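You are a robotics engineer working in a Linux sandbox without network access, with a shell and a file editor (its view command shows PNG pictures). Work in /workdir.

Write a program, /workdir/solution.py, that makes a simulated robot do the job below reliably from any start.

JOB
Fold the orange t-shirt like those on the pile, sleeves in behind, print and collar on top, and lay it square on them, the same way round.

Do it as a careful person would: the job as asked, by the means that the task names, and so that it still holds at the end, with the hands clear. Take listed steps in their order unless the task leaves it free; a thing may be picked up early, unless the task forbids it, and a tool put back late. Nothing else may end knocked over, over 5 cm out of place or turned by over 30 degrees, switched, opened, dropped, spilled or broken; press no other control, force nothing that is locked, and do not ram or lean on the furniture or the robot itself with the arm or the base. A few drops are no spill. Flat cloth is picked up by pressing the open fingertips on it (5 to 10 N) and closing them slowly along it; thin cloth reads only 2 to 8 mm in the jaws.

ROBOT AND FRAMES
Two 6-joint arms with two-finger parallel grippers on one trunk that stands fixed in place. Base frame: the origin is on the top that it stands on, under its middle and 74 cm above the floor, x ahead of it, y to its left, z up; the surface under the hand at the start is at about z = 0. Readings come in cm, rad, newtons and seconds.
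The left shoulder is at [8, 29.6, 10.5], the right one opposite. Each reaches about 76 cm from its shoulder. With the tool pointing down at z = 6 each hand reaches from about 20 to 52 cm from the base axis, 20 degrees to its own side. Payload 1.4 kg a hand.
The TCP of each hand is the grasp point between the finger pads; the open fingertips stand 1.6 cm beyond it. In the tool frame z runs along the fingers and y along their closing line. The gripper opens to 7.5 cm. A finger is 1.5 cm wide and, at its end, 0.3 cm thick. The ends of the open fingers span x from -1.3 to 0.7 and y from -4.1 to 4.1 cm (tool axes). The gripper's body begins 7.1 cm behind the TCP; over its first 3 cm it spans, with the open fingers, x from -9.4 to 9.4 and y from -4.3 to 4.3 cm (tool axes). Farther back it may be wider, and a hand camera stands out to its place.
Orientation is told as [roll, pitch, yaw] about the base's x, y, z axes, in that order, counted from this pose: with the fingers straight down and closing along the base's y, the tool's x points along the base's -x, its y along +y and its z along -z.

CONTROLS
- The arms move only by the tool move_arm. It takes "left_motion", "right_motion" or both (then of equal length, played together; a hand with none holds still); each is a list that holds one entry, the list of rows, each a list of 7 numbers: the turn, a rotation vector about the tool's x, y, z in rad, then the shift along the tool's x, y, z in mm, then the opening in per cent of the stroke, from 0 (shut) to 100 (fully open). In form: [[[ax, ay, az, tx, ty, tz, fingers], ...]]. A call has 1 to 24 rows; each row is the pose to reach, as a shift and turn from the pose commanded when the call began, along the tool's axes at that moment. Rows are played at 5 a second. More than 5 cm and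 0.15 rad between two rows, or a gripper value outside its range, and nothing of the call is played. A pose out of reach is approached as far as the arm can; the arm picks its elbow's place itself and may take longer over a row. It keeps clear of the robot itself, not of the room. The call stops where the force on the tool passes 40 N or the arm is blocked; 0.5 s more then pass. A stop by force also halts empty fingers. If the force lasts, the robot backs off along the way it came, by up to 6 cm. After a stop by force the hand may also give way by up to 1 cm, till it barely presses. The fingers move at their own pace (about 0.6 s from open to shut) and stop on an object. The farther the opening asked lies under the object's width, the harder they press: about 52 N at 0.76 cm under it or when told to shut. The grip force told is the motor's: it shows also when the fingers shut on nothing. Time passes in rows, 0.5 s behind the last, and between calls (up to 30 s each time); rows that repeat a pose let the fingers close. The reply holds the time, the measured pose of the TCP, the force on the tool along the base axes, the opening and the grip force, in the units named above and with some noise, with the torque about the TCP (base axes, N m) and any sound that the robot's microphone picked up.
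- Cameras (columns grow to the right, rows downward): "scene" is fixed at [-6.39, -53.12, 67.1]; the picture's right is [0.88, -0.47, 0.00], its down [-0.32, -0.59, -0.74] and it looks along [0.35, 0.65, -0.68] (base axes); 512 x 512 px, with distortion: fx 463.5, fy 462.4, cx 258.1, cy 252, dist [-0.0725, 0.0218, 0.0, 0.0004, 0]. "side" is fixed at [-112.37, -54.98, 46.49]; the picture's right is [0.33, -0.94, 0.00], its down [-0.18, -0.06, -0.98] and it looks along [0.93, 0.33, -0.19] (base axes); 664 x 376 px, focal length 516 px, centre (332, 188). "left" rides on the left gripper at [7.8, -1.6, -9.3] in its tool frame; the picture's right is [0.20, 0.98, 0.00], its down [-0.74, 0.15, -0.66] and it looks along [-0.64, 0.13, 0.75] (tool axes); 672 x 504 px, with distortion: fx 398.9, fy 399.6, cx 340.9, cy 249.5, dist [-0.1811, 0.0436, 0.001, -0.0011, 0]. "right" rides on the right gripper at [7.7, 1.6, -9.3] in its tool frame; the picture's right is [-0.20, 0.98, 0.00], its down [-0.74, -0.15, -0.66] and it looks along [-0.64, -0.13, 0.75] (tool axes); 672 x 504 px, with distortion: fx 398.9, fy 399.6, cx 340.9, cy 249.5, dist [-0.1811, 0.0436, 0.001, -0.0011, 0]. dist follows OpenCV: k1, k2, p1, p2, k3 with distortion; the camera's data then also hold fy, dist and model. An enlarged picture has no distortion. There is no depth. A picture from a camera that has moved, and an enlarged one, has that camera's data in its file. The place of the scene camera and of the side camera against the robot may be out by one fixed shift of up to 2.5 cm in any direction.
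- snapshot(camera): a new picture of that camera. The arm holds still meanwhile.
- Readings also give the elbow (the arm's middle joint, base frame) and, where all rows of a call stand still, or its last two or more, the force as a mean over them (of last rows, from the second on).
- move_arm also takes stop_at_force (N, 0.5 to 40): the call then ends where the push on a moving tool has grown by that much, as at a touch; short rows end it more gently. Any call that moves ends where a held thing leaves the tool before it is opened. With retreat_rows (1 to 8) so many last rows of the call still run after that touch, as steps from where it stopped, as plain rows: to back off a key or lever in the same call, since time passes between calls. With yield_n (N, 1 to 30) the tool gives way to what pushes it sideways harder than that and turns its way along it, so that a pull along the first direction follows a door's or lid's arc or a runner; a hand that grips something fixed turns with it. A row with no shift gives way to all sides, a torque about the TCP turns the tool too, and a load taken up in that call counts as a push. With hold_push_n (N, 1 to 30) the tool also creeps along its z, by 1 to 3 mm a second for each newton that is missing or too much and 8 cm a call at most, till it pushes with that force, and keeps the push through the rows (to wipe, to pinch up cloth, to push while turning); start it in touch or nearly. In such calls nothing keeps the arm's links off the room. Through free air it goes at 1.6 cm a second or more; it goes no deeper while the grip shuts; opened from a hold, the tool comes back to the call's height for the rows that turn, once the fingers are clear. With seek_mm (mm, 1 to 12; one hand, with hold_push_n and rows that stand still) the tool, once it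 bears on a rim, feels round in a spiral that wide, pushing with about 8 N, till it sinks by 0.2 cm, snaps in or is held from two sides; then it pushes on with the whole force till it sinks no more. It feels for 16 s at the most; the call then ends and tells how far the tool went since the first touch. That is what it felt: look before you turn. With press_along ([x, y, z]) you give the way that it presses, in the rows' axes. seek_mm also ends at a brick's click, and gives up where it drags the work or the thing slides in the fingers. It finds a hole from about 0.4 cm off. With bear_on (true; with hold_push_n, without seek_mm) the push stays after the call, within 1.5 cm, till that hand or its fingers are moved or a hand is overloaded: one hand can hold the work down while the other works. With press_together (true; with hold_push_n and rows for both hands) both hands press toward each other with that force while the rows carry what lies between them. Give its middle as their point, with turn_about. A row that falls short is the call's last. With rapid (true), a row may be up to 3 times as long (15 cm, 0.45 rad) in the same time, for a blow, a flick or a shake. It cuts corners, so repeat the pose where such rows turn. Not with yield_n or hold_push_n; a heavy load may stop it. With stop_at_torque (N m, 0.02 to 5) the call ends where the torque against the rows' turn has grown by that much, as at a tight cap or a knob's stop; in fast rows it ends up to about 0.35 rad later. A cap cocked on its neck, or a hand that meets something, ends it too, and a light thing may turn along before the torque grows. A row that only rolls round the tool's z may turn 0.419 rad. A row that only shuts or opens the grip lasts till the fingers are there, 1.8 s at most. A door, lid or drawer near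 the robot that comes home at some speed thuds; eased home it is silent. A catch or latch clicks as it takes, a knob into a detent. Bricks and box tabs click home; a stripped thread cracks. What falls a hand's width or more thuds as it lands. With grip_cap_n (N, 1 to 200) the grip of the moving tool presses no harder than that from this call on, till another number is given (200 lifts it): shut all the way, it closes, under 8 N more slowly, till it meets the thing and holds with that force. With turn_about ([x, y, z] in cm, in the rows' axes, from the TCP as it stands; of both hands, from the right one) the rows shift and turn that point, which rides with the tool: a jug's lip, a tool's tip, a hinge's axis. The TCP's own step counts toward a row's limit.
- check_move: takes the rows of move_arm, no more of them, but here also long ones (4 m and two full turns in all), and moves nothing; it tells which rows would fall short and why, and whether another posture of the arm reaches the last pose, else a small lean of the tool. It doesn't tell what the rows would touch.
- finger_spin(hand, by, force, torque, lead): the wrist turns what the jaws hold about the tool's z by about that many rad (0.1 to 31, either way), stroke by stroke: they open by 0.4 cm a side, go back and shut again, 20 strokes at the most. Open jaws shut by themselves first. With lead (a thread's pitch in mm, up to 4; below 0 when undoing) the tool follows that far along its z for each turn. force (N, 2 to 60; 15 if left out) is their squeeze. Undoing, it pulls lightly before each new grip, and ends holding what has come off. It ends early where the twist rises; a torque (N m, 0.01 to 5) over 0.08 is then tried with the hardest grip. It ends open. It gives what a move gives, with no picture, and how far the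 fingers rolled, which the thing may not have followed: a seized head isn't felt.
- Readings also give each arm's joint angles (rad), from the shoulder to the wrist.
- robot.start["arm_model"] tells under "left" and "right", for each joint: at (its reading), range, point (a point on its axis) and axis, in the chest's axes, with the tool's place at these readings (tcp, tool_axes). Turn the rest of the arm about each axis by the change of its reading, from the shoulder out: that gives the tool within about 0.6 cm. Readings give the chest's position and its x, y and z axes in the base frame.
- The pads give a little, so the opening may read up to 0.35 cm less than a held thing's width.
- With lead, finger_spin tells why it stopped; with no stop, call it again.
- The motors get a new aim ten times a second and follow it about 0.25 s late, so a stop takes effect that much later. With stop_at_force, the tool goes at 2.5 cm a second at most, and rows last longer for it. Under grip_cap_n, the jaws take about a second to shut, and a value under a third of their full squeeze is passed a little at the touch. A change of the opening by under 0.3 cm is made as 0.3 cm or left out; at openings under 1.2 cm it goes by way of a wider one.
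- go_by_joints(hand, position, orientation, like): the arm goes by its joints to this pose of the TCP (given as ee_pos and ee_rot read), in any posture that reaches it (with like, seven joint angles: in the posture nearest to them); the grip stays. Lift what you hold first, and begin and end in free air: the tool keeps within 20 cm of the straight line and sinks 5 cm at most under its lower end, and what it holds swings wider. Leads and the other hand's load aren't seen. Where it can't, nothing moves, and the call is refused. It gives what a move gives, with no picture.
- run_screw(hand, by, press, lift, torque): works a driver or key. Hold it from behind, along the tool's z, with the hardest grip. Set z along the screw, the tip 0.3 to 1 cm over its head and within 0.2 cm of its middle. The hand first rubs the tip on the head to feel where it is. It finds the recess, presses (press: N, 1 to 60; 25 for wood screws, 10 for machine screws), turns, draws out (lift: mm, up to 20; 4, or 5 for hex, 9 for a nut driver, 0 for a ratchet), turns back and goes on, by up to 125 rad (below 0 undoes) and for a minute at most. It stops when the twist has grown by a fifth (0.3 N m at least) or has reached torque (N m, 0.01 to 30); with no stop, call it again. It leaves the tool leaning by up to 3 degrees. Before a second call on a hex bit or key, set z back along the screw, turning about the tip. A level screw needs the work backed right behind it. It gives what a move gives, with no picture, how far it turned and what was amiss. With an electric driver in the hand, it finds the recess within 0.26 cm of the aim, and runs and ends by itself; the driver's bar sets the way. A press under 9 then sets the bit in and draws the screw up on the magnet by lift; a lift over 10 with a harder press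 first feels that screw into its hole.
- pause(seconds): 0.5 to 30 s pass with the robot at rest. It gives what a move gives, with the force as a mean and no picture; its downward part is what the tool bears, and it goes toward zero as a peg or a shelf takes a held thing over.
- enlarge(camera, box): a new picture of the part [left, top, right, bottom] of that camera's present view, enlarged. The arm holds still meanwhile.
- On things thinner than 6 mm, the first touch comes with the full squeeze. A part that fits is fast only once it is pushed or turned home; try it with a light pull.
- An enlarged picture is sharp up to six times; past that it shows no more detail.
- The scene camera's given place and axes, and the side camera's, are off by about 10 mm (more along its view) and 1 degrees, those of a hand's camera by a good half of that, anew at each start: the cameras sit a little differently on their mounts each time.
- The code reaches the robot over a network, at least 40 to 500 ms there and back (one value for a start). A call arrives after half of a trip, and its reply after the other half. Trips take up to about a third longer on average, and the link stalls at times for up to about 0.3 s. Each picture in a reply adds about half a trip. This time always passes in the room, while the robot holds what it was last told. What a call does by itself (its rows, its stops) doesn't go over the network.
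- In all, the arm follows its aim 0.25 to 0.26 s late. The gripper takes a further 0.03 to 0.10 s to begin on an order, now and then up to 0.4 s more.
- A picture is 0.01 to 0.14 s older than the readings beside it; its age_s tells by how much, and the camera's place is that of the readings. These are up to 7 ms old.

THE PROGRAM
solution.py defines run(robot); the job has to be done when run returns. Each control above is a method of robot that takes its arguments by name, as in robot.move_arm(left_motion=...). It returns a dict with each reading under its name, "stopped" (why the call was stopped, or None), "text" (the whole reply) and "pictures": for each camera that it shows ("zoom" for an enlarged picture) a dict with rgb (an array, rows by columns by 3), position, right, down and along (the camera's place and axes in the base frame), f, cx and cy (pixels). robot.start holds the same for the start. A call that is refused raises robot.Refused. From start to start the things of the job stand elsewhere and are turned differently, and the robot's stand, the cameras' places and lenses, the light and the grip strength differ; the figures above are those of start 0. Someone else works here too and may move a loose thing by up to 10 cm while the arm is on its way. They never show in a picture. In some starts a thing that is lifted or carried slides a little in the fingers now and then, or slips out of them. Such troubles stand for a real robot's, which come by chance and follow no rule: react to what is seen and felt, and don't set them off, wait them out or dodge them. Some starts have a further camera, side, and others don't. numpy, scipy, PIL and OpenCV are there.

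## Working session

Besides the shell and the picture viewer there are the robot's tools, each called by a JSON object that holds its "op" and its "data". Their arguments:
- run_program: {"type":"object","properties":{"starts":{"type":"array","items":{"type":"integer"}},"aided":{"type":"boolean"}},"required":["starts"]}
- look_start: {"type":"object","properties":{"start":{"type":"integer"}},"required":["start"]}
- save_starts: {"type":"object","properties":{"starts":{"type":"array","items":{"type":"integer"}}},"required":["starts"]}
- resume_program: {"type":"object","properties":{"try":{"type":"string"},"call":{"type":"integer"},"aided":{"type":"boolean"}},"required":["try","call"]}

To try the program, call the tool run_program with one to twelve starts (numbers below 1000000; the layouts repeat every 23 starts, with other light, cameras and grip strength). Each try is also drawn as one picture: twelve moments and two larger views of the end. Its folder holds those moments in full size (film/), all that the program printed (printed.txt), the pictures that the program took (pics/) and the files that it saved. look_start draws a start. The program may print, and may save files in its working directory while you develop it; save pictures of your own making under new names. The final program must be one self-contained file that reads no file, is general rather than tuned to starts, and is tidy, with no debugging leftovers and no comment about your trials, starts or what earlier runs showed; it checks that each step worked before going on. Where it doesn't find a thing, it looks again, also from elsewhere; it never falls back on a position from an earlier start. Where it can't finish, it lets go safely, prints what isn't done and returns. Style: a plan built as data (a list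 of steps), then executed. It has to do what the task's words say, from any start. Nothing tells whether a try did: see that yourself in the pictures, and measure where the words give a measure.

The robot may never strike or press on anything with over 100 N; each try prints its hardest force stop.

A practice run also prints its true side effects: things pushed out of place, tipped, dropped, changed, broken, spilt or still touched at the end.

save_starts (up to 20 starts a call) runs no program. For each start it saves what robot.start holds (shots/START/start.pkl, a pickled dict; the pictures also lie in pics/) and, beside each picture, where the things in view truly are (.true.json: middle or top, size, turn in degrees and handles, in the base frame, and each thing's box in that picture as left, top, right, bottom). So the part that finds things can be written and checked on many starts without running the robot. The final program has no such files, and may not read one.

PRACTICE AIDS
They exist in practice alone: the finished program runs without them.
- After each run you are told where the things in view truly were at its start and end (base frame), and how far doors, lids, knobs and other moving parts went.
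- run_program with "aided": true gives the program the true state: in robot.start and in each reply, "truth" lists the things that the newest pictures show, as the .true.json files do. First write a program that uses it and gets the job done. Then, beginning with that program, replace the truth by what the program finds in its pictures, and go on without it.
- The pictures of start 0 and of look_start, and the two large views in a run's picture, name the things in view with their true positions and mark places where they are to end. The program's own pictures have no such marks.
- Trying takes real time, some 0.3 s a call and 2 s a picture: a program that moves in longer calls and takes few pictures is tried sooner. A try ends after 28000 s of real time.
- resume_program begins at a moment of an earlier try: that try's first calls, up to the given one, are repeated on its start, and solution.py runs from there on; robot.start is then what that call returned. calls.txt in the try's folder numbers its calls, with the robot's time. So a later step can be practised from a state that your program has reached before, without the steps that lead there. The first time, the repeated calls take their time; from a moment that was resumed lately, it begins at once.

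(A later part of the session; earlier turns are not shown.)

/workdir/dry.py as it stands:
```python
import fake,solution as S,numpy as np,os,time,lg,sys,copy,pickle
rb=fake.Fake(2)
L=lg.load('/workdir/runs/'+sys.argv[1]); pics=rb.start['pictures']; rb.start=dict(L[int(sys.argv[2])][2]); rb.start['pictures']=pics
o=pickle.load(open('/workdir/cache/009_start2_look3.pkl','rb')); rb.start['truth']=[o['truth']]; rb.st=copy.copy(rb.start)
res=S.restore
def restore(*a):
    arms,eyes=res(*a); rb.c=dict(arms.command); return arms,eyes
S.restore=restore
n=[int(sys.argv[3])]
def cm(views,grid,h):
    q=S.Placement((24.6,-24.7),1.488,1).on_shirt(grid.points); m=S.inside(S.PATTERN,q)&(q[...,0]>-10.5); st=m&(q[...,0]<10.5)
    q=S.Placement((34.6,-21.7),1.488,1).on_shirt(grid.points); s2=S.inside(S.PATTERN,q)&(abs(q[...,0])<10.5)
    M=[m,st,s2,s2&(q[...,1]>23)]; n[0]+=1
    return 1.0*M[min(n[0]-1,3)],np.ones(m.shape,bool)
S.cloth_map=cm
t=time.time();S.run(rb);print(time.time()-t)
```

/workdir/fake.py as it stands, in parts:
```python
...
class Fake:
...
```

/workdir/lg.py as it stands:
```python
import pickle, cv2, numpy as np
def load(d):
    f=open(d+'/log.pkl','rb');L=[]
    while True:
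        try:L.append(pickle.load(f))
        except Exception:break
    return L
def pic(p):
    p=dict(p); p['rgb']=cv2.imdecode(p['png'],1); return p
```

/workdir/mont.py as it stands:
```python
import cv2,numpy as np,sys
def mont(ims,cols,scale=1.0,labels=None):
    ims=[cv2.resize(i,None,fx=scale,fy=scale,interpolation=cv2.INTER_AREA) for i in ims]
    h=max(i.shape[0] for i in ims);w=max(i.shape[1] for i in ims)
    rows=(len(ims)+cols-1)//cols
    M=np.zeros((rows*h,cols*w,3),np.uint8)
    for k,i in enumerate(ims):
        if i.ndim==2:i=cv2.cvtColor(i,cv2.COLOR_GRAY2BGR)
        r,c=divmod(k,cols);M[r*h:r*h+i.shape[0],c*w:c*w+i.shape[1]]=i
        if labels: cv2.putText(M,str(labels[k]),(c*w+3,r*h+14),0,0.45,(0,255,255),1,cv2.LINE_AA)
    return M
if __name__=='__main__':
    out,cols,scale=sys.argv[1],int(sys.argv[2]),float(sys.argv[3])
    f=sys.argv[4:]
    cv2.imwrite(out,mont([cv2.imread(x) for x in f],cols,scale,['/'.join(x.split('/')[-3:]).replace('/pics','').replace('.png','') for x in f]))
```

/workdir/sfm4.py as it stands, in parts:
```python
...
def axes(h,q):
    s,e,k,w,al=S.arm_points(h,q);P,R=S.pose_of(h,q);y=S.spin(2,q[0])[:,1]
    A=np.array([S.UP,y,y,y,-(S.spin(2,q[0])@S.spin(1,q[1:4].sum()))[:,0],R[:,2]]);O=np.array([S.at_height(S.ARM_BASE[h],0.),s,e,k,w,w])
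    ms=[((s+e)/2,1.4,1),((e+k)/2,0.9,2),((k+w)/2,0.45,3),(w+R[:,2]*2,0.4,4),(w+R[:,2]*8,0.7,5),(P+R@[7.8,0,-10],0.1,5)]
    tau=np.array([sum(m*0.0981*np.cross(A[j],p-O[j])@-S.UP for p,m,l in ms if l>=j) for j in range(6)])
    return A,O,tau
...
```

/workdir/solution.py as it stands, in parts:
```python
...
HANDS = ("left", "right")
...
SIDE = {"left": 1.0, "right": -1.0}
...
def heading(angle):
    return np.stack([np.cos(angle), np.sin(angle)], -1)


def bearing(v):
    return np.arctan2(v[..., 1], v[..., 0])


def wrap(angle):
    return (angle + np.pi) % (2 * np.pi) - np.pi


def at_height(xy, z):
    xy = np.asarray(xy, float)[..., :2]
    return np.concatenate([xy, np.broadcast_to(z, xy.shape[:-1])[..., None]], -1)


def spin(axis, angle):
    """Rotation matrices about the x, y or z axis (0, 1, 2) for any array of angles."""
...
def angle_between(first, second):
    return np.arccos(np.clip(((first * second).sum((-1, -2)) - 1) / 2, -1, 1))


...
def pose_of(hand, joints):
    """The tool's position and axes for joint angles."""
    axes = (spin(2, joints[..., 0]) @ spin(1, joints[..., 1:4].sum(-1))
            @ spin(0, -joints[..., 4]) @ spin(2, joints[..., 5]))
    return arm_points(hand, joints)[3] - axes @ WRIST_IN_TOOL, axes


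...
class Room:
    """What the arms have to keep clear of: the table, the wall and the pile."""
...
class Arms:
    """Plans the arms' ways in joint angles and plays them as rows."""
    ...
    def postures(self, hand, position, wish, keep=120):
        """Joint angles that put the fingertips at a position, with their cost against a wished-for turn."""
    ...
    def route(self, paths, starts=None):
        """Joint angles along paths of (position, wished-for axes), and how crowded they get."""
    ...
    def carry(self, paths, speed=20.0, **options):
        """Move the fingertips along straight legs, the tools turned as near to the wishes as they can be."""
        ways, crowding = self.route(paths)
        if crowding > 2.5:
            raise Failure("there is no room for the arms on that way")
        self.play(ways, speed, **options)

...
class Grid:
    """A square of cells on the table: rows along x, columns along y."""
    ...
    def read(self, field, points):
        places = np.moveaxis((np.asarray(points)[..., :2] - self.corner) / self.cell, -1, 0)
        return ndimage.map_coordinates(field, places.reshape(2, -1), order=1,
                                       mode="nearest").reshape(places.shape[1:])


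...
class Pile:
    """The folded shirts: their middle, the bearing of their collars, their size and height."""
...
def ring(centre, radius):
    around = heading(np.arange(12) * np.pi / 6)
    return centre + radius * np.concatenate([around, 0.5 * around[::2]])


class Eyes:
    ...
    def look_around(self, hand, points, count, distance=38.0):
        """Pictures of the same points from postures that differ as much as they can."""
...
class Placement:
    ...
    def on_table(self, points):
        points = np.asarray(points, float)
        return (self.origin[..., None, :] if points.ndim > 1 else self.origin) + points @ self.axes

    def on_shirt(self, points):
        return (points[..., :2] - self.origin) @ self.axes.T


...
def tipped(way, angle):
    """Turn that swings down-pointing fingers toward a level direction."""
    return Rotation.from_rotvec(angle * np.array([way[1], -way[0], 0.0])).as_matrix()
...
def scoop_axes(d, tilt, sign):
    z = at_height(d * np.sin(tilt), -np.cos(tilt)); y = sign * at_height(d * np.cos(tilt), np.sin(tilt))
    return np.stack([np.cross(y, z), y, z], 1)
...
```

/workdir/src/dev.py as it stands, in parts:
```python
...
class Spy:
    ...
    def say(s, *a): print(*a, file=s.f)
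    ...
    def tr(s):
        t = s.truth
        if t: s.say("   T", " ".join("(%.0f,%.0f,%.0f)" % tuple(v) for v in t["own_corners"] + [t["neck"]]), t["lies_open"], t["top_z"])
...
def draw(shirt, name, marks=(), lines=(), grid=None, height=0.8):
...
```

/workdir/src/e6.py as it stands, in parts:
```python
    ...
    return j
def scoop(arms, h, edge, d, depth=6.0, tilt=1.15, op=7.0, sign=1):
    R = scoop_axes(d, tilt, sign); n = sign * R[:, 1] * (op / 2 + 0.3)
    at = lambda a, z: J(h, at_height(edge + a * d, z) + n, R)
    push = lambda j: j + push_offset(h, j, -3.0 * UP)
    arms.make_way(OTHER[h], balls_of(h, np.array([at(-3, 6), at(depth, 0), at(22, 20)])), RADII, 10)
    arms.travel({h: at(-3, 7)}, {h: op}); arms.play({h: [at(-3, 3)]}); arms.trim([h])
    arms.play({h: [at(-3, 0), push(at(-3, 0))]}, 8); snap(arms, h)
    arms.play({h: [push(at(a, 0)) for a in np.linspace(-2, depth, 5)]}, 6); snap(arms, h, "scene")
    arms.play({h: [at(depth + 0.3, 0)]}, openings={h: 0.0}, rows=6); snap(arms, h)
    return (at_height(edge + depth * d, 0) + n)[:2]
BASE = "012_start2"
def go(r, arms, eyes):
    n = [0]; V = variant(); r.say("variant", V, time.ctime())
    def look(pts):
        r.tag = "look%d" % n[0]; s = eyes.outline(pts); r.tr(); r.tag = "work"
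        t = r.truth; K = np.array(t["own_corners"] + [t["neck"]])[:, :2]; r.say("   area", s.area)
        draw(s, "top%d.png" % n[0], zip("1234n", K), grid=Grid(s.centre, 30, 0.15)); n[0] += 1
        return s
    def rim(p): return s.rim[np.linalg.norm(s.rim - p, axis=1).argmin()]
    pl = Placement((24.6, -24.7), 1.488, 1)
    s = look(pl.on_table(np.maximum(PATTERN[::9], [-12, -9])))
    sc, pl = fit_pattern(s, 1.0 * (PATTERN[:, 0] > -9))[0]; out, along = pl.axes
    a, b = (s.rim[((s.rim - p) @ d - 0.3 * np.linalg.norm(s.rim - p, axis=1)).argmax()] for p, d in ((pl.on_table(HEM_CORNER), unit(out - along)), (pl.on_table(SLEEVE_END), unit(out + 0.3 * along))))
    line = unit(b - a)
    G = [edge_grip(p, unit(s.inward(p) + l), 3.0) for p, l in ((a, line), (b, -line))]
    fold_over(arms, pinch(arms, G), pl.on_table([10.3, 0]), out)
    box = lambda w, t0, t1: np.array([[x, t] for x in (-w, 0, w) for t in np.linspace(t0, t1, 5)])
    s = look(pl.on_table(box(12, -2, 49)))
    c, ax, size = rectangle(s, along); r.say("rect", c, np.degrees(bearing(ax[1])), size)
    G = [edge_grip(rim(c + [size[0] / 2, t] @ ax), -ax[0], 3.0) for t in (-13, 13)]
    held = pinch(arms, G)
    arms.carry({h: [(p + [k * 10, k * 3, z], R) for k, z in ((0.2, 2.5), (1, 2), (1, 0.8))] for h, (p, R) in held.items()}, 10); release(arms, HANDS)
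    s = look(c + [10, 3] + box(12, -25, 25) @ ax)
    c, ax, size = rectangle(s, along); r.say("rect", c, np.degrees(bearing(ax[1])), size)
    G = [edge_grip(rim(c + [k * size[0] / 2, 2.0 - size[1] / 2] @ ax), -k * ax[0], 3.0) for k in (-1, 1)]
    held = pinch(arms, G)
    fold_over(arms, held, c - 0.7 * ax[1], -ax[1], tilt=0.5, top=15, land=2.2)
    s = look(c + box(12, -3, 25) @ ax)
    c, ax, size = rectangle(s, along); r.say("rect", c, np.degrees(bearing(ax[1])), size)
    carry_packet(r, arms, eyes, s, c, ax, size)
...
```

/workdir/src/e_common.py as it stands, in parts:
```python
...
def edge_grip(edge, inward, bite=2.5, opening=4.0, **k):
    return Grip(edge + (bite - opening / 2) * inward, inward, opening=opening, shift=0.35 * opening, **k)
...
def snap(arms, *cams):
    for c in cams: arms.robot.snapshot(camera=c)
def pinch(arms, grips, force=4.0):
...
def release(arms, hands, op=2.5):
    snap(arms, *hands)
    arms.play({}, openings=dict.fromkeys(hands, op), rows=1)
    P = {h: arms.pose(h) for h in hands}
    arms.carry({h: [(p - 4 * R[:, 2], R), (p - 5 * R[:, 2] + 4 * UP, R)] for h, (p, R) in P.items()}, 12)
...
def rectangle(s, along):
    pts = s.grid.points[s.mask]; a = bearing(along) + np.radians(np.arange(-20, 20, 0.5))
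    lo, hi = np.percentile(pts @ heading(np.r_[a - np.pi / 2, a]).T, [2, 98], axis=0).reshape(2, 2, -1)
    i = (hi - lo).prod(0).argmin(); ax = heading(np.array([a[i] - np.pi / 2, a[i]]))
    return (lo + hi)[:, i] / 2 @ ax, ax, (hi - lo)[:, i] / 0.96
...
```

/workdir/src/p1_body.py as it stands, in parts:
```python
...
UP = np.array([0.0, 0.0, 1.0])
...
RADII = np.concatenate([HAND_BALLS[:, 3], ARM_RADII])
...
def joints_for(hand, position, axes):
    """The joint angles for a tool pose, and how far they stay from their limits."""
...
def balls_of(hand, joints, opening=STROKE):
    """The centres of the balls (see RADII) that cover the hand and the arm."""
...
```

View /workdir/v/a.png

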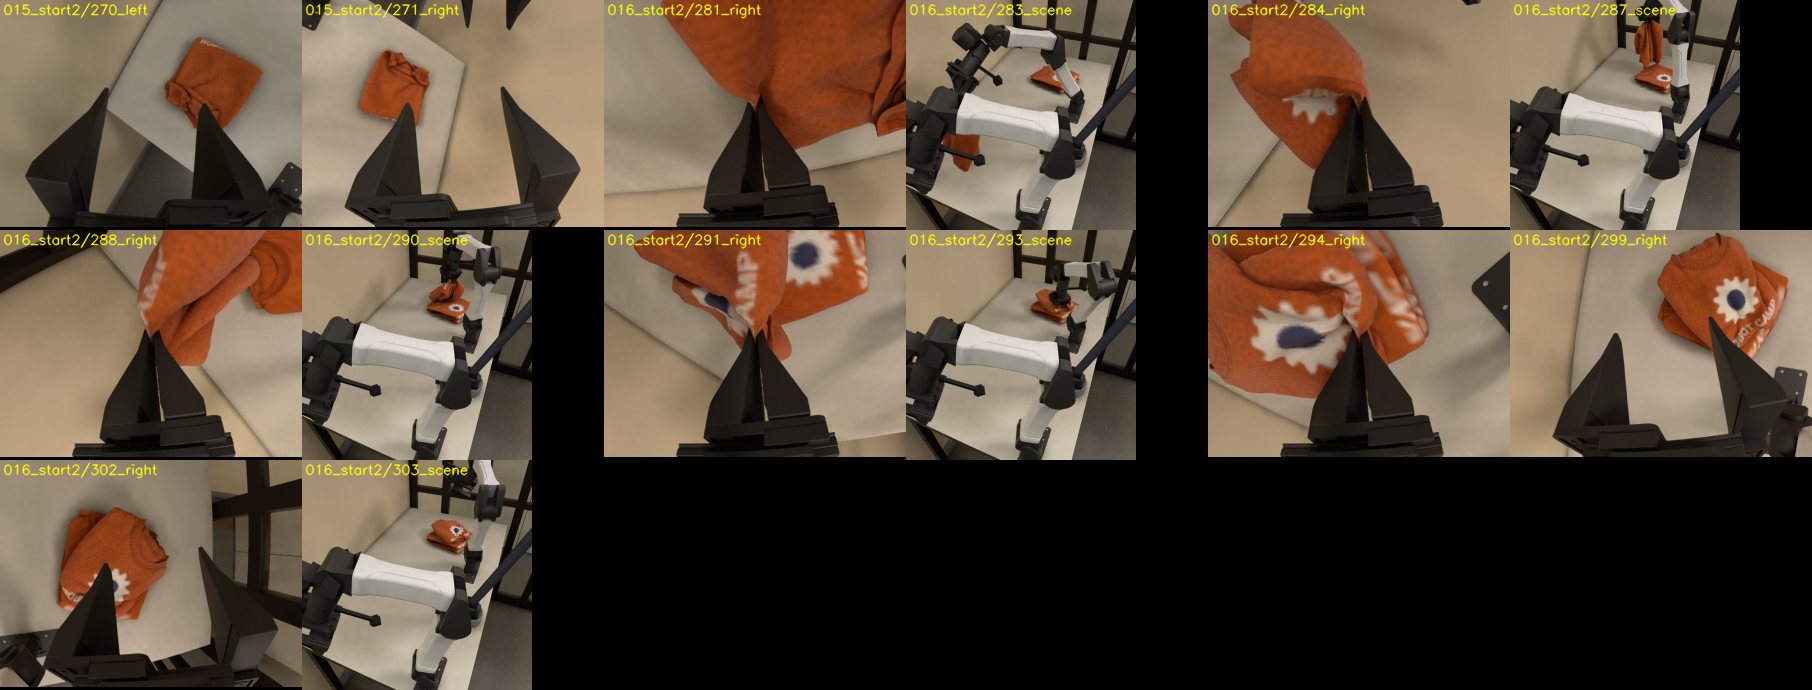

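```bash
cd /workdir; python3 - <<'E'
import cv2,numpy as np
P='runs/016_start2/pics/'
def c(n,x0,y0,x1,y1): return cv2.resize(cv2.imread(P+n+'.png')[y0:y1,x0:x1],(480,480),interpolation=cv2.INTER_CUBIC)
a=[c('287_scene',240,20,400,180),c('290_scene',240,60,400,220),c('../top9',0,0,400,400)]
b=[c('299_right',290,0,620,330),c('302_right',80,70,400,390),c('303_scene',250,110,380,240)]
cv2.imwrite('v/a.png',np.vstack([np.hstack(a),np.hstack(b)]))
import lg
L=lg.load('runs/016_start2')
for l in L[::-1]:
    if l[2].get('truth'): print(l[2]['truth']); break
E
```

```text
[{'name': 'orange t-shirt', 'centre': [23.8, -53.5, 6.3], 'corners': [[25.4, -65.9, 5.0], [36.3, -53.5, 6.3], [22.3, -41.4, 5.0], [12.3, -51.8, 5.1]], 'top_z': 9.3, 'own_corners': [[31.9, -53.5, 4.3], [27.8, -61.2, 4.3], [31.4, -58.8, 7.3], [26.4, -54.3, 6.4]], 'lies_open': 0.21, 'neck': [28.3, -61.9, 7.2]}, {'name': 'folded orange t-shirt', 'centre': [23.3, -51.9, 3.1], 'size': [21.5, 24.4, 2.1], 'yaw': -107.0, 'tilt': 0, 'foot_top_z': [2.1, 4.1]}, {'name': 'folded orange t-shirt', 'centre': [23.2, -51.6, 1.0], 'size': [21.5, 24.4, 2.1], 'yaw': -109.0, 'tilt': 0, 'foot_top_z': [-0.2, 2.2]}]
```

View /workdir/v/a.png

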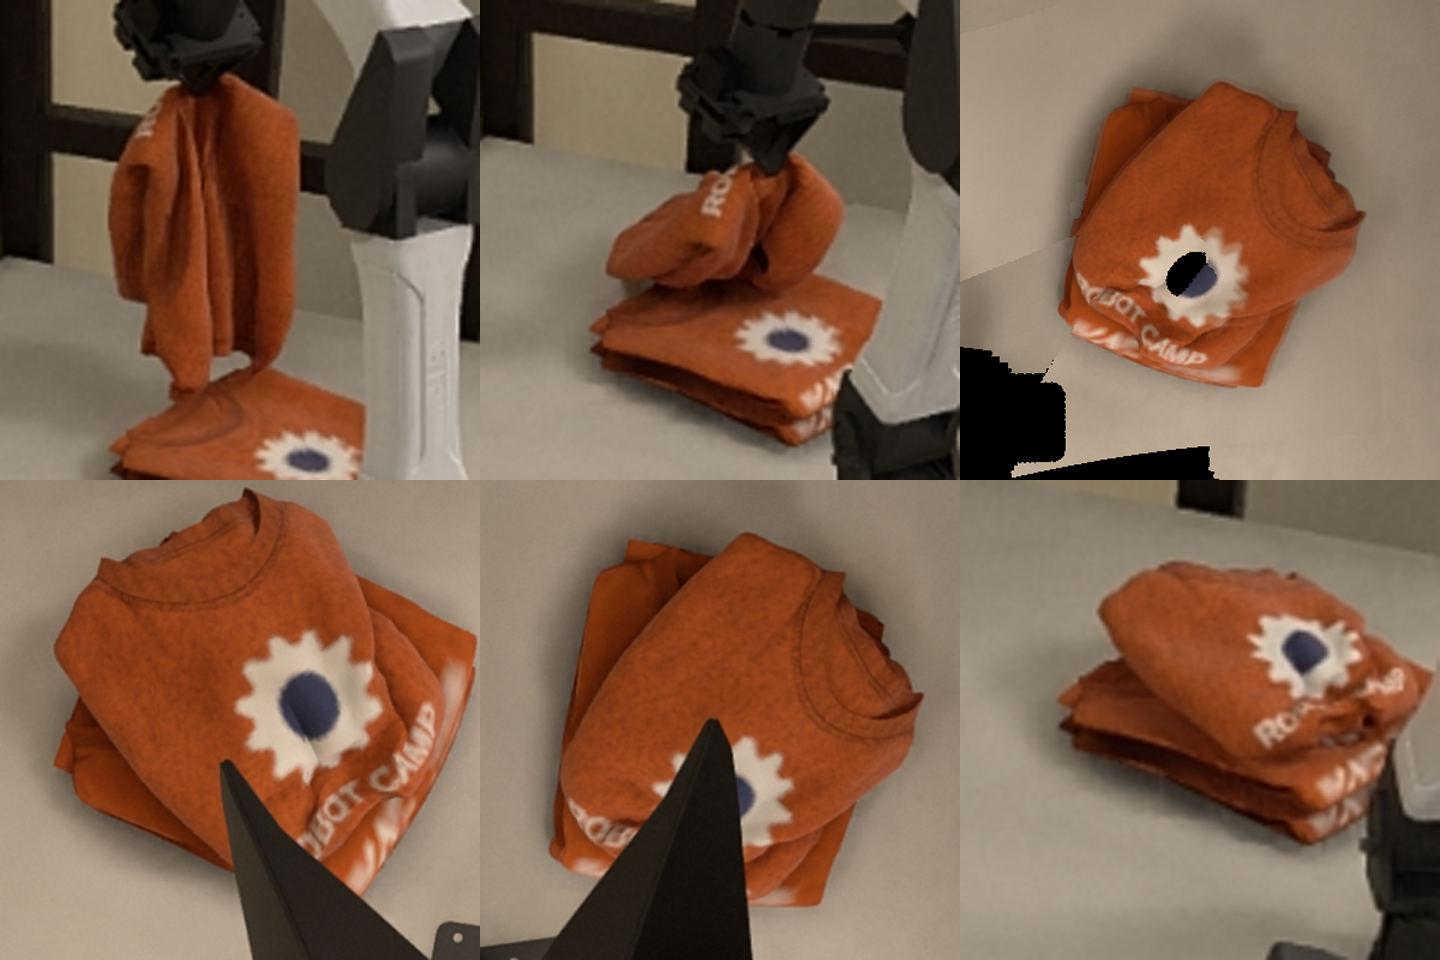

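```bash
cd /workdir
cat > rooms.py <<'E'
import numpy as np
from solution import *
PILES={0:(40,-43,-52),3:(42,-31.5,-37),5:(44,-28.5,-63),6:(51,-37,-17),7:(48,-40,-53),8:(41,-44,-51),9:(50,-45,-28),11:(47,-26,-59),14:(41,-37,-64),16:(42,-42,-31),17:(52,-37,-30),18:(41,-40,-18),20:(49,-43,-65),22:(39,-35,-43),
2:(23,-52,-107),4:(27,-49,-86),10:(29,-28,-109),13:(29,-25,-63),15:(29,-42,-102),19:(26,-37,-84),1:(-22,-21,-135),12:(-18,-21,-115),21:(-25,-21,-155)}
def room_of(k):
    r=Room(); H=lambda a:heading(np.radians(a))
    if k in (2,4,10,13,15,19): r.walls=[(H(0),62)]; r.edges=[(H(90),38),(H(180),7)]
    elif k in (1,12,21): r.walls=[(H(-45),49)]; r.edges=[(H(135),22)]
    else: r.walls=[(H(45),48)]; r.edges=[(H(135),22),(H(-135),22)]
    x,y,a=PILES[k]; r.pile=Pile(np.array([x,y],float),np.radians(a+90),np.array([21.5,23.]),4.1); return r
E
cat > t5.py <<'E'
from rooms import *
import fake,sys
np.set_printoptions(precision=2,suppress=True)
rb=fake.Fake(2)
for k in PILES:
    room=room_of(k); arms=Arms(rb,room); arms.opening=dict.fromkeys(HANDS,0.0); p=room.pile; out=[]
    for dl,rot in sorted(itertools.product((0,3,6,9,12,15,18),(0,.1,.2,.3,-.1,-.2,-.3)),key=lambda q:q[0]+45*abs(q[1])):
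        c=heading(p.collar+rot); n=heading(p.collar+rot+np.pi/2); fold=p.centre-10.5*p.axes[1]+dl*c
        best=None
        for signs in itertools.product((1,-1),repeat=2):
            P={h:[(at_height(fold+a*c+SIDE[h]*9*n,z),tipped(c,t)@scoop_axes(-SIDE[h]*n,0.9 if h=='left' else 0.2,sg)) for a,z,t in ((22,28,0),(10,17,0),(0,6.3,0))] for h,sg in zip(HANDS,signs)}
            try:
                st={h:arms.postures(h,*P[h][0])[0][0] for h in HANDS}; arms.postures('left',*P['left'][-1])
                w,cr=arms.route(P,st)
            except Failure: break
            err=np.array([[angle_between(pose_of(h,w[h][i])[1],P[h][i][1]) for i in (0,-1)] for h in HANDS])
            if cr<1 and (best is None or err.sum()<best[0].sum()): best=err,cr,signs,[w[h][-1][5].round(1) for h in HANDS]
        if best: print(k,dl,rot,np.degrees(best[0]).ravel().round(),round(best[1],1),best[2],*best[3]); break
    else: print(k,'none')
E
time python3 t5.py
```

```text
0 0 0 [22. 18. 51. 28.] 0.4 (-1, -1) -1.9 1.8
3 0 0 [ 3. 26. 51. 35.] 0.0 (-1, -1) -1.8 1.8
5 0 0 [ 6. 13. 59.  8.] 0.0 (1, 1) 1.5 -0.8
6 6 0 [ 8. 36. 67. 28.] 0.0 (-1, -1) -1.9 1.6
7 0 0 [29. 13. 60.  9.] 0.0 (-1, -1) -1.7 1.8
8 0 0 [29. 36. 51. 10.] 0.0 (1, -1) 1.2 1.7
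9 15 0 [17. 27. 76. 36.] 0.0 (-1, -1) -1.9 1.8
11 0 0 [ 7. 13. 61.  5.] 0.0 (1, 1) 1.5 -0.7
14 0 0 [21.  6. 55.  3.] 0.0 (1, 1) 1.5 -1.0
16 3 0 [13. 39. 50. 24.] 0.0 (-1, -1) -1.9 1.7
17 3 0 [17. 28. 68. 28.] 0.0 (-1, -1) -1.9 1.8
18 6 0 [11. 33. 52. 29.] 0.0 (-1, -1) -1.9 1.6
20 0 0.1 [45. 22. 60.  8.] 0.0 (1, -1) 1.4 2.0
22 0 0 [10. 32. 44. 35.] 0.1 (1, -1) 1.0 1.4
2 none
4 3 0.1 [37. 40. 49. 21.] 0.4 (1, 1) 1.3 -1.2
10 0 0 [22. 26. 32. 29.] 0.0 (1, 1) 2.0 -0.7
13 0 0 [ 4. 11. 37. 11.] 0.0 (1, 1) 1.3 -0.7
15 0 0 [47.  9. 45. 11.] 0.0 (1, 1) 1.9 -0.7
19 0 0 [13. 13. 39. 11.] 0.6 (1, 1) 1.6 -1.0
1 0 0 [ 6. 10. 54. 18.] 0.0 (1, -1) 1.6 0.6
12 0 0 [12. 12. 61. 21.] 0.0 (1, -1) 1.3 0.4
21 0 0 [27. 33. 63. 26.] 0.3 (1, -1) 1.8 0.8
real	0m15.492s
user	0m13.729s
sys	0m1.723s
```

```bash
cd /workdir; python3 - <<'E'
s=open('src/e6.py').read()
a=s.index("def scoop(arms"); b=s.index('BASE = "012')
s=s[:a]+s[b:]
s=s[:s.index("    a, b = (s.rim")]+'''    G = [edge_grip(rim(pl.on_table([-11, t])), out, 2.8) for t in (7, 39)]
    s0 = [pl.on_shirt(rim(pl.on_table([-11, t])))[0] for t in (7, 39)]; r.say("s0", s0)
    held = pinch(arms, G)
    def P(stages): return {h: [(at_height(pl.on_table([s0[i] + ds, (6.5, 39.5)[i]]), z - low * (1 - i)), tipped(-out, t) @ held[h][1]) for ds, z, low, t in stages] for i, h in enumerate(("right", "left"))}
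    arms.carry(P([(2, 7, 0, -0.2), (0, 20, 3, -0.2)]), 14); r.tr(); snap(arms, "scene")
    arms.carry(P([(9, 19, 0, 0), (17, 14.5, 0, 0.2)]), 14); r.tr(); snap(arms, "scene")
    arms.carry(P([(24, 8, 0, 0.4), (29, 1.8, 0, 0.5)]), 14); snap(arms, "scene")
    release(arms, HANDS)
    box = lambda w, t0, t1: np.array([[x, t] for x in (-w, 0, w) for t in np.linspace(t0, t1, 5)])
    s = look(pl.on_table(box(13, -2, 49) + [9, 0]))
    c, ax, size = rectangle(s, along); r.say("rect", c, np.degrees(bearing(ax[1])), size)
    deliver(r, arms, eyes, s, c, ax, size, V)
def deliver(r, arms, eyes, s, c, ax, size, V):
    def rim(p): return s.rim[np.linalg.norm(s.rim - p, axis=1).argmin()]
    top = ((s.rim - c) @ ax[1]).max()
    E = {h: rim(c + [-SIDE[h] * size[0] / 2, top - 24.5] @ ax) for h in HANDS}
    G = {h: edge_grip(E[h], SIDE[h] * ax[0], 2.8, slack=0.15) for h in HANDS}
    pile = arms.room.pile; cb = pile.collar + 0.3; cd, nd = heading(cb), heading(cb + np.pi / 2); fold = pile.centre - 10.5 * pile.axes[1] + 3 * nd
    turn = wrap(cb - bearing(ax[1]))
    for h, g in G.items(): g.goal, g.turn = fold + 10 * cd + SIDE[h] * 9 * nd, turn
    arms.share_out = lambda _: (0, G)
    held = pinch(arms, [])
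    m = (E["left"] + E["right"]) / 2; half = np.linalg.norm(E["left"] - E["right"]) / 2 - 1.3
    def P(stages): return {h: [(at_height(q + SIDE[h] * half * heading(b + np.pi / 2), z), tipped(-SIDE[h] * heading(b + np.pi / 2), 0.5) @ spin(2, b - bearing(ax[1])) @ held[h][1]) for q, z, b in stages] for h in HANDS}
    b0 = bearing(ax[1])
    arms.carry(P([(m, 10, b0), (m, 30, b0)]), 12); r.tr(); snap(arms, "scene", "side")
    arms.carry(P([(np.array([42, -20.]), 30, b0 + 0.6 * turn), (fold + 22 * cd, 28, b0 + turn)]), 15); r.tr(); snap(arms, "scene", "side")
    arms.carry(P([(fold + 10 * cd, 18, b0 + turn)]), 10); snap(arms, "scene")
    arms.carry(P([(fold + 3 * cd, 10.5, b0 + turn), (fold, 6.3, b0 + turn)]), 10); snap(arms, "scene")
    release(arms, HANDS)
    s.views = eyes.look_around("right", ring(pile.centre, 15.0), 2, 40.0); r.tr(); snap(arms, "scene")
    draw(s, "top9.png", grid=Grid(pile.centre, 20, 0.1), height=5.5)
'''
open('src/e8.py','w').write(s)
s=open('dry.py').read()
s=s.replace("M=[m,st,s2,","M=[m,s2,s2,").replace("(34.6,-21.7)","(33,-25)")
open('dry.py','w').write(s)
E
rm -rf /tmp/var/*;cat src/p[1-9]*.py src/dev.py src/e_common.py src/e8.py > solution.py; cd /tmp/dry; rm -f log.pkl; START=2 python3 /workdir/dry.py 012_start2 32 0; grep -v snap dev.txt | sed 's/ F([^)]*)//g' | cut -c1-150 | tail -22; rm -rf /tmp/var/*
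```

```text
4.634422779083252
   area 971.625
rect [34.90555598 -1.92797614] 86.35901837594685 [20.96872622 46.28966982]
#29 work move real=3 t=254.4 L13(24.9,-1.4,8.9) e(-0.0,-0.0,-0.0) w4.0 R13(43.6,-3.2,8.8) e(-0.3,0.4,0.0) w4.0 
#30 work move real=3 t=255.3 L2(25.3,-2.1,4.0) e(-0.0,0.0,-0.0) w4.0 R2(44.2,-2.8,4.0) e(-0.3,0.4,0.0) w4.0 
#31 work move real=3 t=256.0 R1(44.6,-3.3,4.0) e(0.1,-0.1,-0.0) w4.0 
#32 work move real=3 t=257.3 L4(24.3,-0.4,-1.2) e(-0.4,0.6,-0.1) w4.0 R4(43.7,-4.0,-1.4) e(-0.1,-0.3,-0.0) w4.0 
#35 work move real=4 t=259.2 L7(26.2,-0.8,-0.9) e(0.4,-0.2,0.7) w0.3 R7(42.3,-4.0,-1.3) e(0.2,-0.1,0.7) w0.3 
#36 work move real=4 t=260.1 L2(27.0,-2.5,3.4) e(0.3,-0.3,1.4) w0.3 R2(43.4,-3.1,3.4) e(0.2,-0.1,1.5) w0.3 
#39 work move real=4 t=263.2 L13(25.4,-1.4,31.1) e(-0.4,0.7,1.1) w0.3 R13(43.7,-3.6,31.7) e(-0.2,-0.4,1.7) w0.3 
   T (29,-21,1) (53,-1,0) (44,32,1) (38,10,1) (35,26,0) 0.47 3.7
#42 work move real=4 t=267.5 L19(34.6,-37.3,29.5) e(-0.7,-0.2,1.5) w0.3 R19(34.5,-55.9,28.8) e(-0.7,-0.7,0.8) w0.3 
   T (29,-21,1) (53,-1,0) (44,32,1) (38,10,1) (35,26,0) 0.47 3.7
#45 work move real=4 t=269.6 L8(22.5,-36.7,18.4) e(-0.8,0.3,0.4) w0.3 R8(22.4,-55.5,18.5) e(-0.8,-0.4,0.5) w0.3 
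#47 work move real=4 t=272.1 L10(13.5,-36.7,7.4) e(0.2,0.2,1.1) w0.3 R10(12.7,-55.4,7.1) e(-0.5,-0.3,0.8) w0.3 
#51 work move real=4 t=272.8 L1(13.5,-36.7,7.4) e(0.2,0.2,1.1) w2.5 R1(12.7,-55.4,7.1) e(-0.5,-0.3,0.8) w2.5 
#52 work move real=4 t=274.1 L4(17.2,-33.5,14.1) e(0.5,0.2,1.9) w2.5 R4(11.5,-54.6,16.3) e(-0.5,0.2,1.1) w2.5 
#53 work move real=4 t=276.4 L9(14.8,6.9,23.9) e(-0.5,0.8,0.1) w2.5 
#54 work move real=4 t=278.5 R8(24.6,-43.8,28.0) e(-0.8,-0.4,0.4) w7.5 
#55 work paus real=4 t=278.5 
#57 work move real=4 t=282.8 R19(26.9,-52.0,32.0) e(-0.0,-0.4,1.2) w7.5 
#58 work paus real=4 t=282.8 
   T (29,-21,1) (53,-1,0) (44,32,1) (38,10,1) (35,26,0) 0.47 3.7
```

```bash
cd /workdir; sed -i 's/fold = pile.centre - 10.5 \* pile.axes\[1\] + 3 \* nd/fold = pile.centre - 8.5 * pile.axes[1] + 3 * nd/' src/e8.py; cat src/p[1-9]*.py src/dev.py src/e_common.py src/e8.py > solution.py; cd /tmp/dry; rm -f log.pkl; START=2 python3 /workdir/dry.py 012_start2 32 0; rm -rf /tmp/var/*
```

```text
4.385863780975342
```

{"op": "resume_program", "data": {"try": "012_start2", "call": 163, "aided": true}}

```text
start 2: the program ran to its end; ended at 292 s after 49 calls; force stops 0; side effects: camp tee is still touched; picture: runs/017_start2/film.png
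truly, at the start (base frame, cm): orange t-shirt middle [19.9, -1.0, 2.6], its own corners (two of the hem, then the upper outer ends) [[15.3, 0.6, 0.2], [20.7, -2.3, 2.7], [10.2, 7.0, 0.2], [17.8, -9.5, 0.1]], the middle of its top edge [27.0, 9.5, 0.3], 20% lying open; folded orange t-shirt middle [23.3, -51.9, 3.1], turned -107.0 degrees; folded orange t-shirt middle [23.2, -51.6, 1.0], turned -109.0 degrees
truly, at the end (base frame, cm): orange t-shirt middle [38.0, -3.1, 8.0], its own corners (two of the hem, then the upper outer ends) [[37.2, -14.8, 0.2], [48.3, -8.4, 0.4], [44.6, -5.2, 1.4], [32.4, -5.3, 0.1]], the middle of its top edge [38.4, 7.7, 1.1], 30% lying open
failed
```

```bash
cd /workdir; n=017; grep -v snap runs/${n}_start2/dev.txt | sed 's/ F([^)]*)//g; s/ real=[0-9]*//' | cut -c1-220 | tail -n +8 | grep -v paus; python3 mont.py v/a.png 4 0.8 $(ls runs/017_start2/pics/*scene.png) runs/017_start2/top[19].png
```

```text
s0 [np.float64(-9.746410090694022), np.float64(-11.581824332021712)]
#9 work move t=244.2 L14(16.5,15.4,8.7) e(0.2,-0.4,-0.2) w4.0 R14(16.0,-17.0,9.1) e(0.4,1.0,0.2) w3.92 
#10 work move t=245.4 L2(16.6,15.2,3.9) e(-0.2,0.3,-0.1) w4.0 R2(16.2,-16.7,4.4) e(0.2,0.3,0.4) w3.92 
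#11 work move t=246.3 L1(17.1,14.4,3.9) e(0.3,-0.5,-0.1) w4.0 R1(16.3,-16.4,3.8) e(0.3,0.7,-0.2) w3.92 
#12 work move t=247.7 L3(16.8,14.7,0.4) e(0.3,-0.5,0.8) w3.96 R3(16.0,-16.6,0.4) e(0.0,0.1,0.8) w3.89 
#15 work move t=250.6 L7(18.4,14.4,0.4) e(0.7,-0.9,1.0) w0.48 R7(17.4,-16.6,0.4) e(0.1,0.0,1.1) w0.44 
#16 work move t=251.6 L1(18.8,13.9,1.9) e(0.5,-0.8,-0.1) w0.48 R1(18.0,-16.2,1.5) e(0.6,0.9,-0.5) w0.41 
#19 work move t=254.6 L7(16.4,14.5,20.3) e(0.3,-1.0,0.3) w0.44 R7(15.3,-16.4,17.0) e(0.1,1.1,0.0) w0.41 
   T (30,-24,2) (19,-19,11) (23,14,9) (39,11,0) (16,20,10) 0.41 22.0
#21 work move t=257.3 L7(33.0,13.3,14.3) e(0.0,-0.8,-0.2) w0.44 R7(32.4,-18.1,14.3) e(0.3,0.7,-0.2) w0.41 
   T (30,-25,2) (35,-22,8) (38,12,3) (38,11,0) (32,20,6) 0.34 16.8
#23 work move t=259.9 L7(45.3,12.6,1.8) e(0.4,-0.6,0.0) w0.44 R7(44.2,-19.2,1.7) e(0.1,0.6,-0.1) w0.41 
#27 work move t=262.2 L1(45.7,12.5,2.0) e(0.7,-0.8,0.2) w2.44 R1(44.8,-19.0,2.0) e(0.7,0.8,0.2) w2.52 
#28 work move t=263.8 L4(45.6,12.3,10.0) e(0.7,-0.9,-0.8) w2.44 R4(44.8,-19.2,10.1) e(0.7,0.6,-0.7) w2.52 
#29 look1 move t=267.7 L13(40.4,12.5,38.2) e(0.5,-0.3,0.4) w7.47 R13(28.3,3.8,34.4) e(0.8,0.6,0.2) w7.47 
#33 look1 move t=272.5 L7(31.5,-8.2,39.6) e(-0.3,-0.7,0.7) w7.47 R7(26.9,-29.5,24.1) e(0.2,-0.1,-0.1) w7.47 
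   T (34,-26,0) (44,-23,0) (40,13,0) (40,10,0) (38,20,1) 0.56 4.3
   area 1026.1875
rect [36.33277696 -2.50981727] 89.8701786008125 [22.13552506 46.35834327]
#37 work move t=278.6 L13(25.4,-2.5,8.2) e(-0.1,-0.5,-0.8) w3.96 R13(45.7,-1.8,8.8) e(0.2,1.4,0.1) w4.0 
#38 work move t=279.8 L2(26.0,-3.0,4.0) e(-0.0,-0.2,0.0) w3.96 R2(45.7,-2.2,2.9) e(-0.5,0.5,-1.1) w4.0 
#39 work move t=280.7 R1(47.0,-3.1,3.2) e(0.8,-0.3,-0.8) w4.0 
#40 work move t=282.5 L4(26.0,-3.2,0.5) e(0.7,-1.8,1.8) w3.96 R4(46.7,-3.2,0.4) e(1.1,-0.0,1.9) w4.0 
#43 work move t=285.4 L7(27.4,-3.3,0.5) e(1.1,-2.5,2.5) w0.55 R7(46.0,-3.0,0.5) e(2.2,0.5,2.5) w0.3 
#44 work move t=286.6 L2(27.8,-3.7,1.7) e(0.3,-0.9,-0.3) w0.52 R2(46.2,-2.4,2.6) e(1.2,0.2,0.6) w0.3 
#47 work move t=290.0 L14(26.6,-2.9,15.6) e(0.0,-0.2,-14.4) w0.52 R14(46.1,-2.9,18.7) e(0.4,-0.2,-11.3) w0.3  left hand out of reach, approached as far as the arm can: row 9 (row 9: the arm would meet the other arm; shor
#48 work go_b t=290.9 
#49 work go_b t=291.9 
Traceback (most recent call last):
  File "solution.py", line 1223, in run
    try: go(r, *restore(r, BASE, 0))
         ~~^^^^^^^^^^^^^^^^^^^^^^^^^
  File "solution.py", line 1255, in go
    deliver(r, arms, eyes, s, c, ax, size, V)
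    ~~~~~~~^^^^^^^^^^^^^^^^^^^^^^^^^^^^^^^^^^
  File "solution.py", line 1269, in deliver
  File "solution.py", line 452, in carry
    self.play(ways, speed, **options)
    ~~~~~~~~~^^^^^^^^^^^^^^^^^^^^^^^^
  File "solution.py", line 293, in play
    self.send({hand: between(way, places) for hand, way in ways.items()},
    ~~~~~~~~~^^^^^^^^^^^^^^^^^^^^^^^^^^^^^^^^^^^^^^^^^^^^^^^^^^^^^^^^^^^^
  File "solution.py", line 324, in send
    raise Failure(reason)
<run_path>.Failure: a pose was out of reach
```

View /workdir/v/a.png

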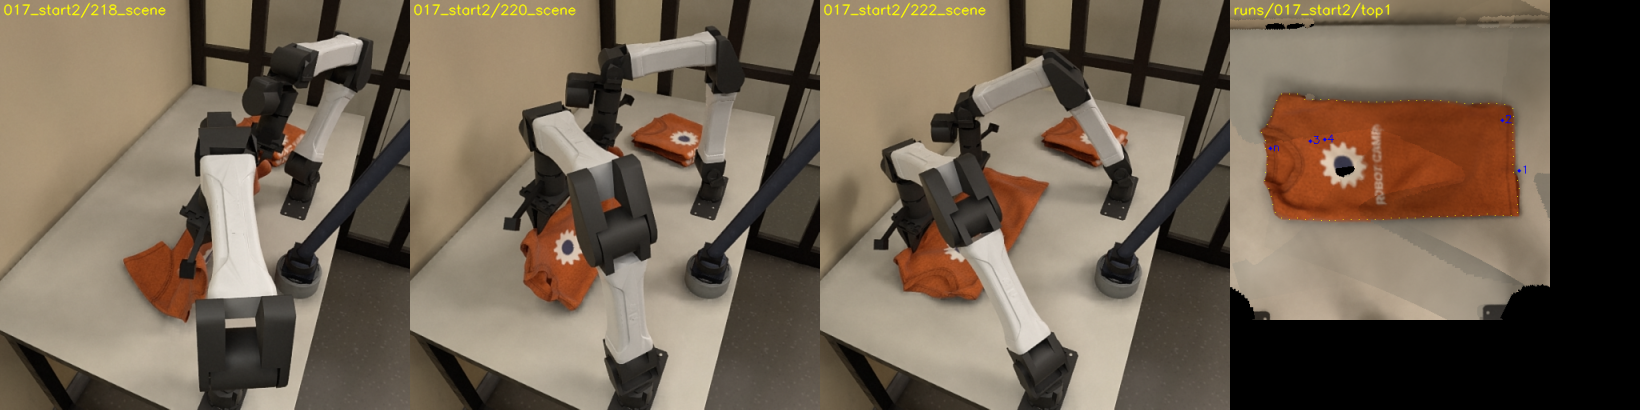

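```bash
cd /workdir
python3 - <<'E'
import lg,pickle,glob,numpy as np,solution as S
np.set_printoptions(precision=2,suppress=True)
for d in sorted(glob.glob('runs/0*')):
    try: L=lg.load(d)
    except Exception: continue
    for i,l in enumerate(L):
        t=l[2].get('text','')
        if 'meet' in t or 'itself' in t:
            r=l[2]; print(d,i,[x for x in t.split('\n') if 'meet' in x])
            J={h:S.joints_for(h,np.array(r[h+'_ee_pos']),S.Rotation.from_euler('xyz',r[h+'_ee_rot']).as_matrix()@S.TOOL_DOWN)[0] for h in S.HANDS}
            B={h:S.balls_of(h,J[h],r[h+'_width']) for h in S.HANDS}
            D=np.linalg.norm(B['left'][:,None]-B['right'],axis=-1)-S.RADII[:,None]-S.RADII
            print(J,D.min(),np.unravel_index(D.argmin(),D.shape))
E
python3 mont.py v/a.png 3 0.8 $(ls runs/017_start2/pics/*.png | tail -4) $(ls runs/017_start2/film/* | tail -1)
```

```text
Traceback (most recent call last):
  File "<stdin>", line 7, in <module>
AttributeError: 'tuple' object has no attribute 'get'
```

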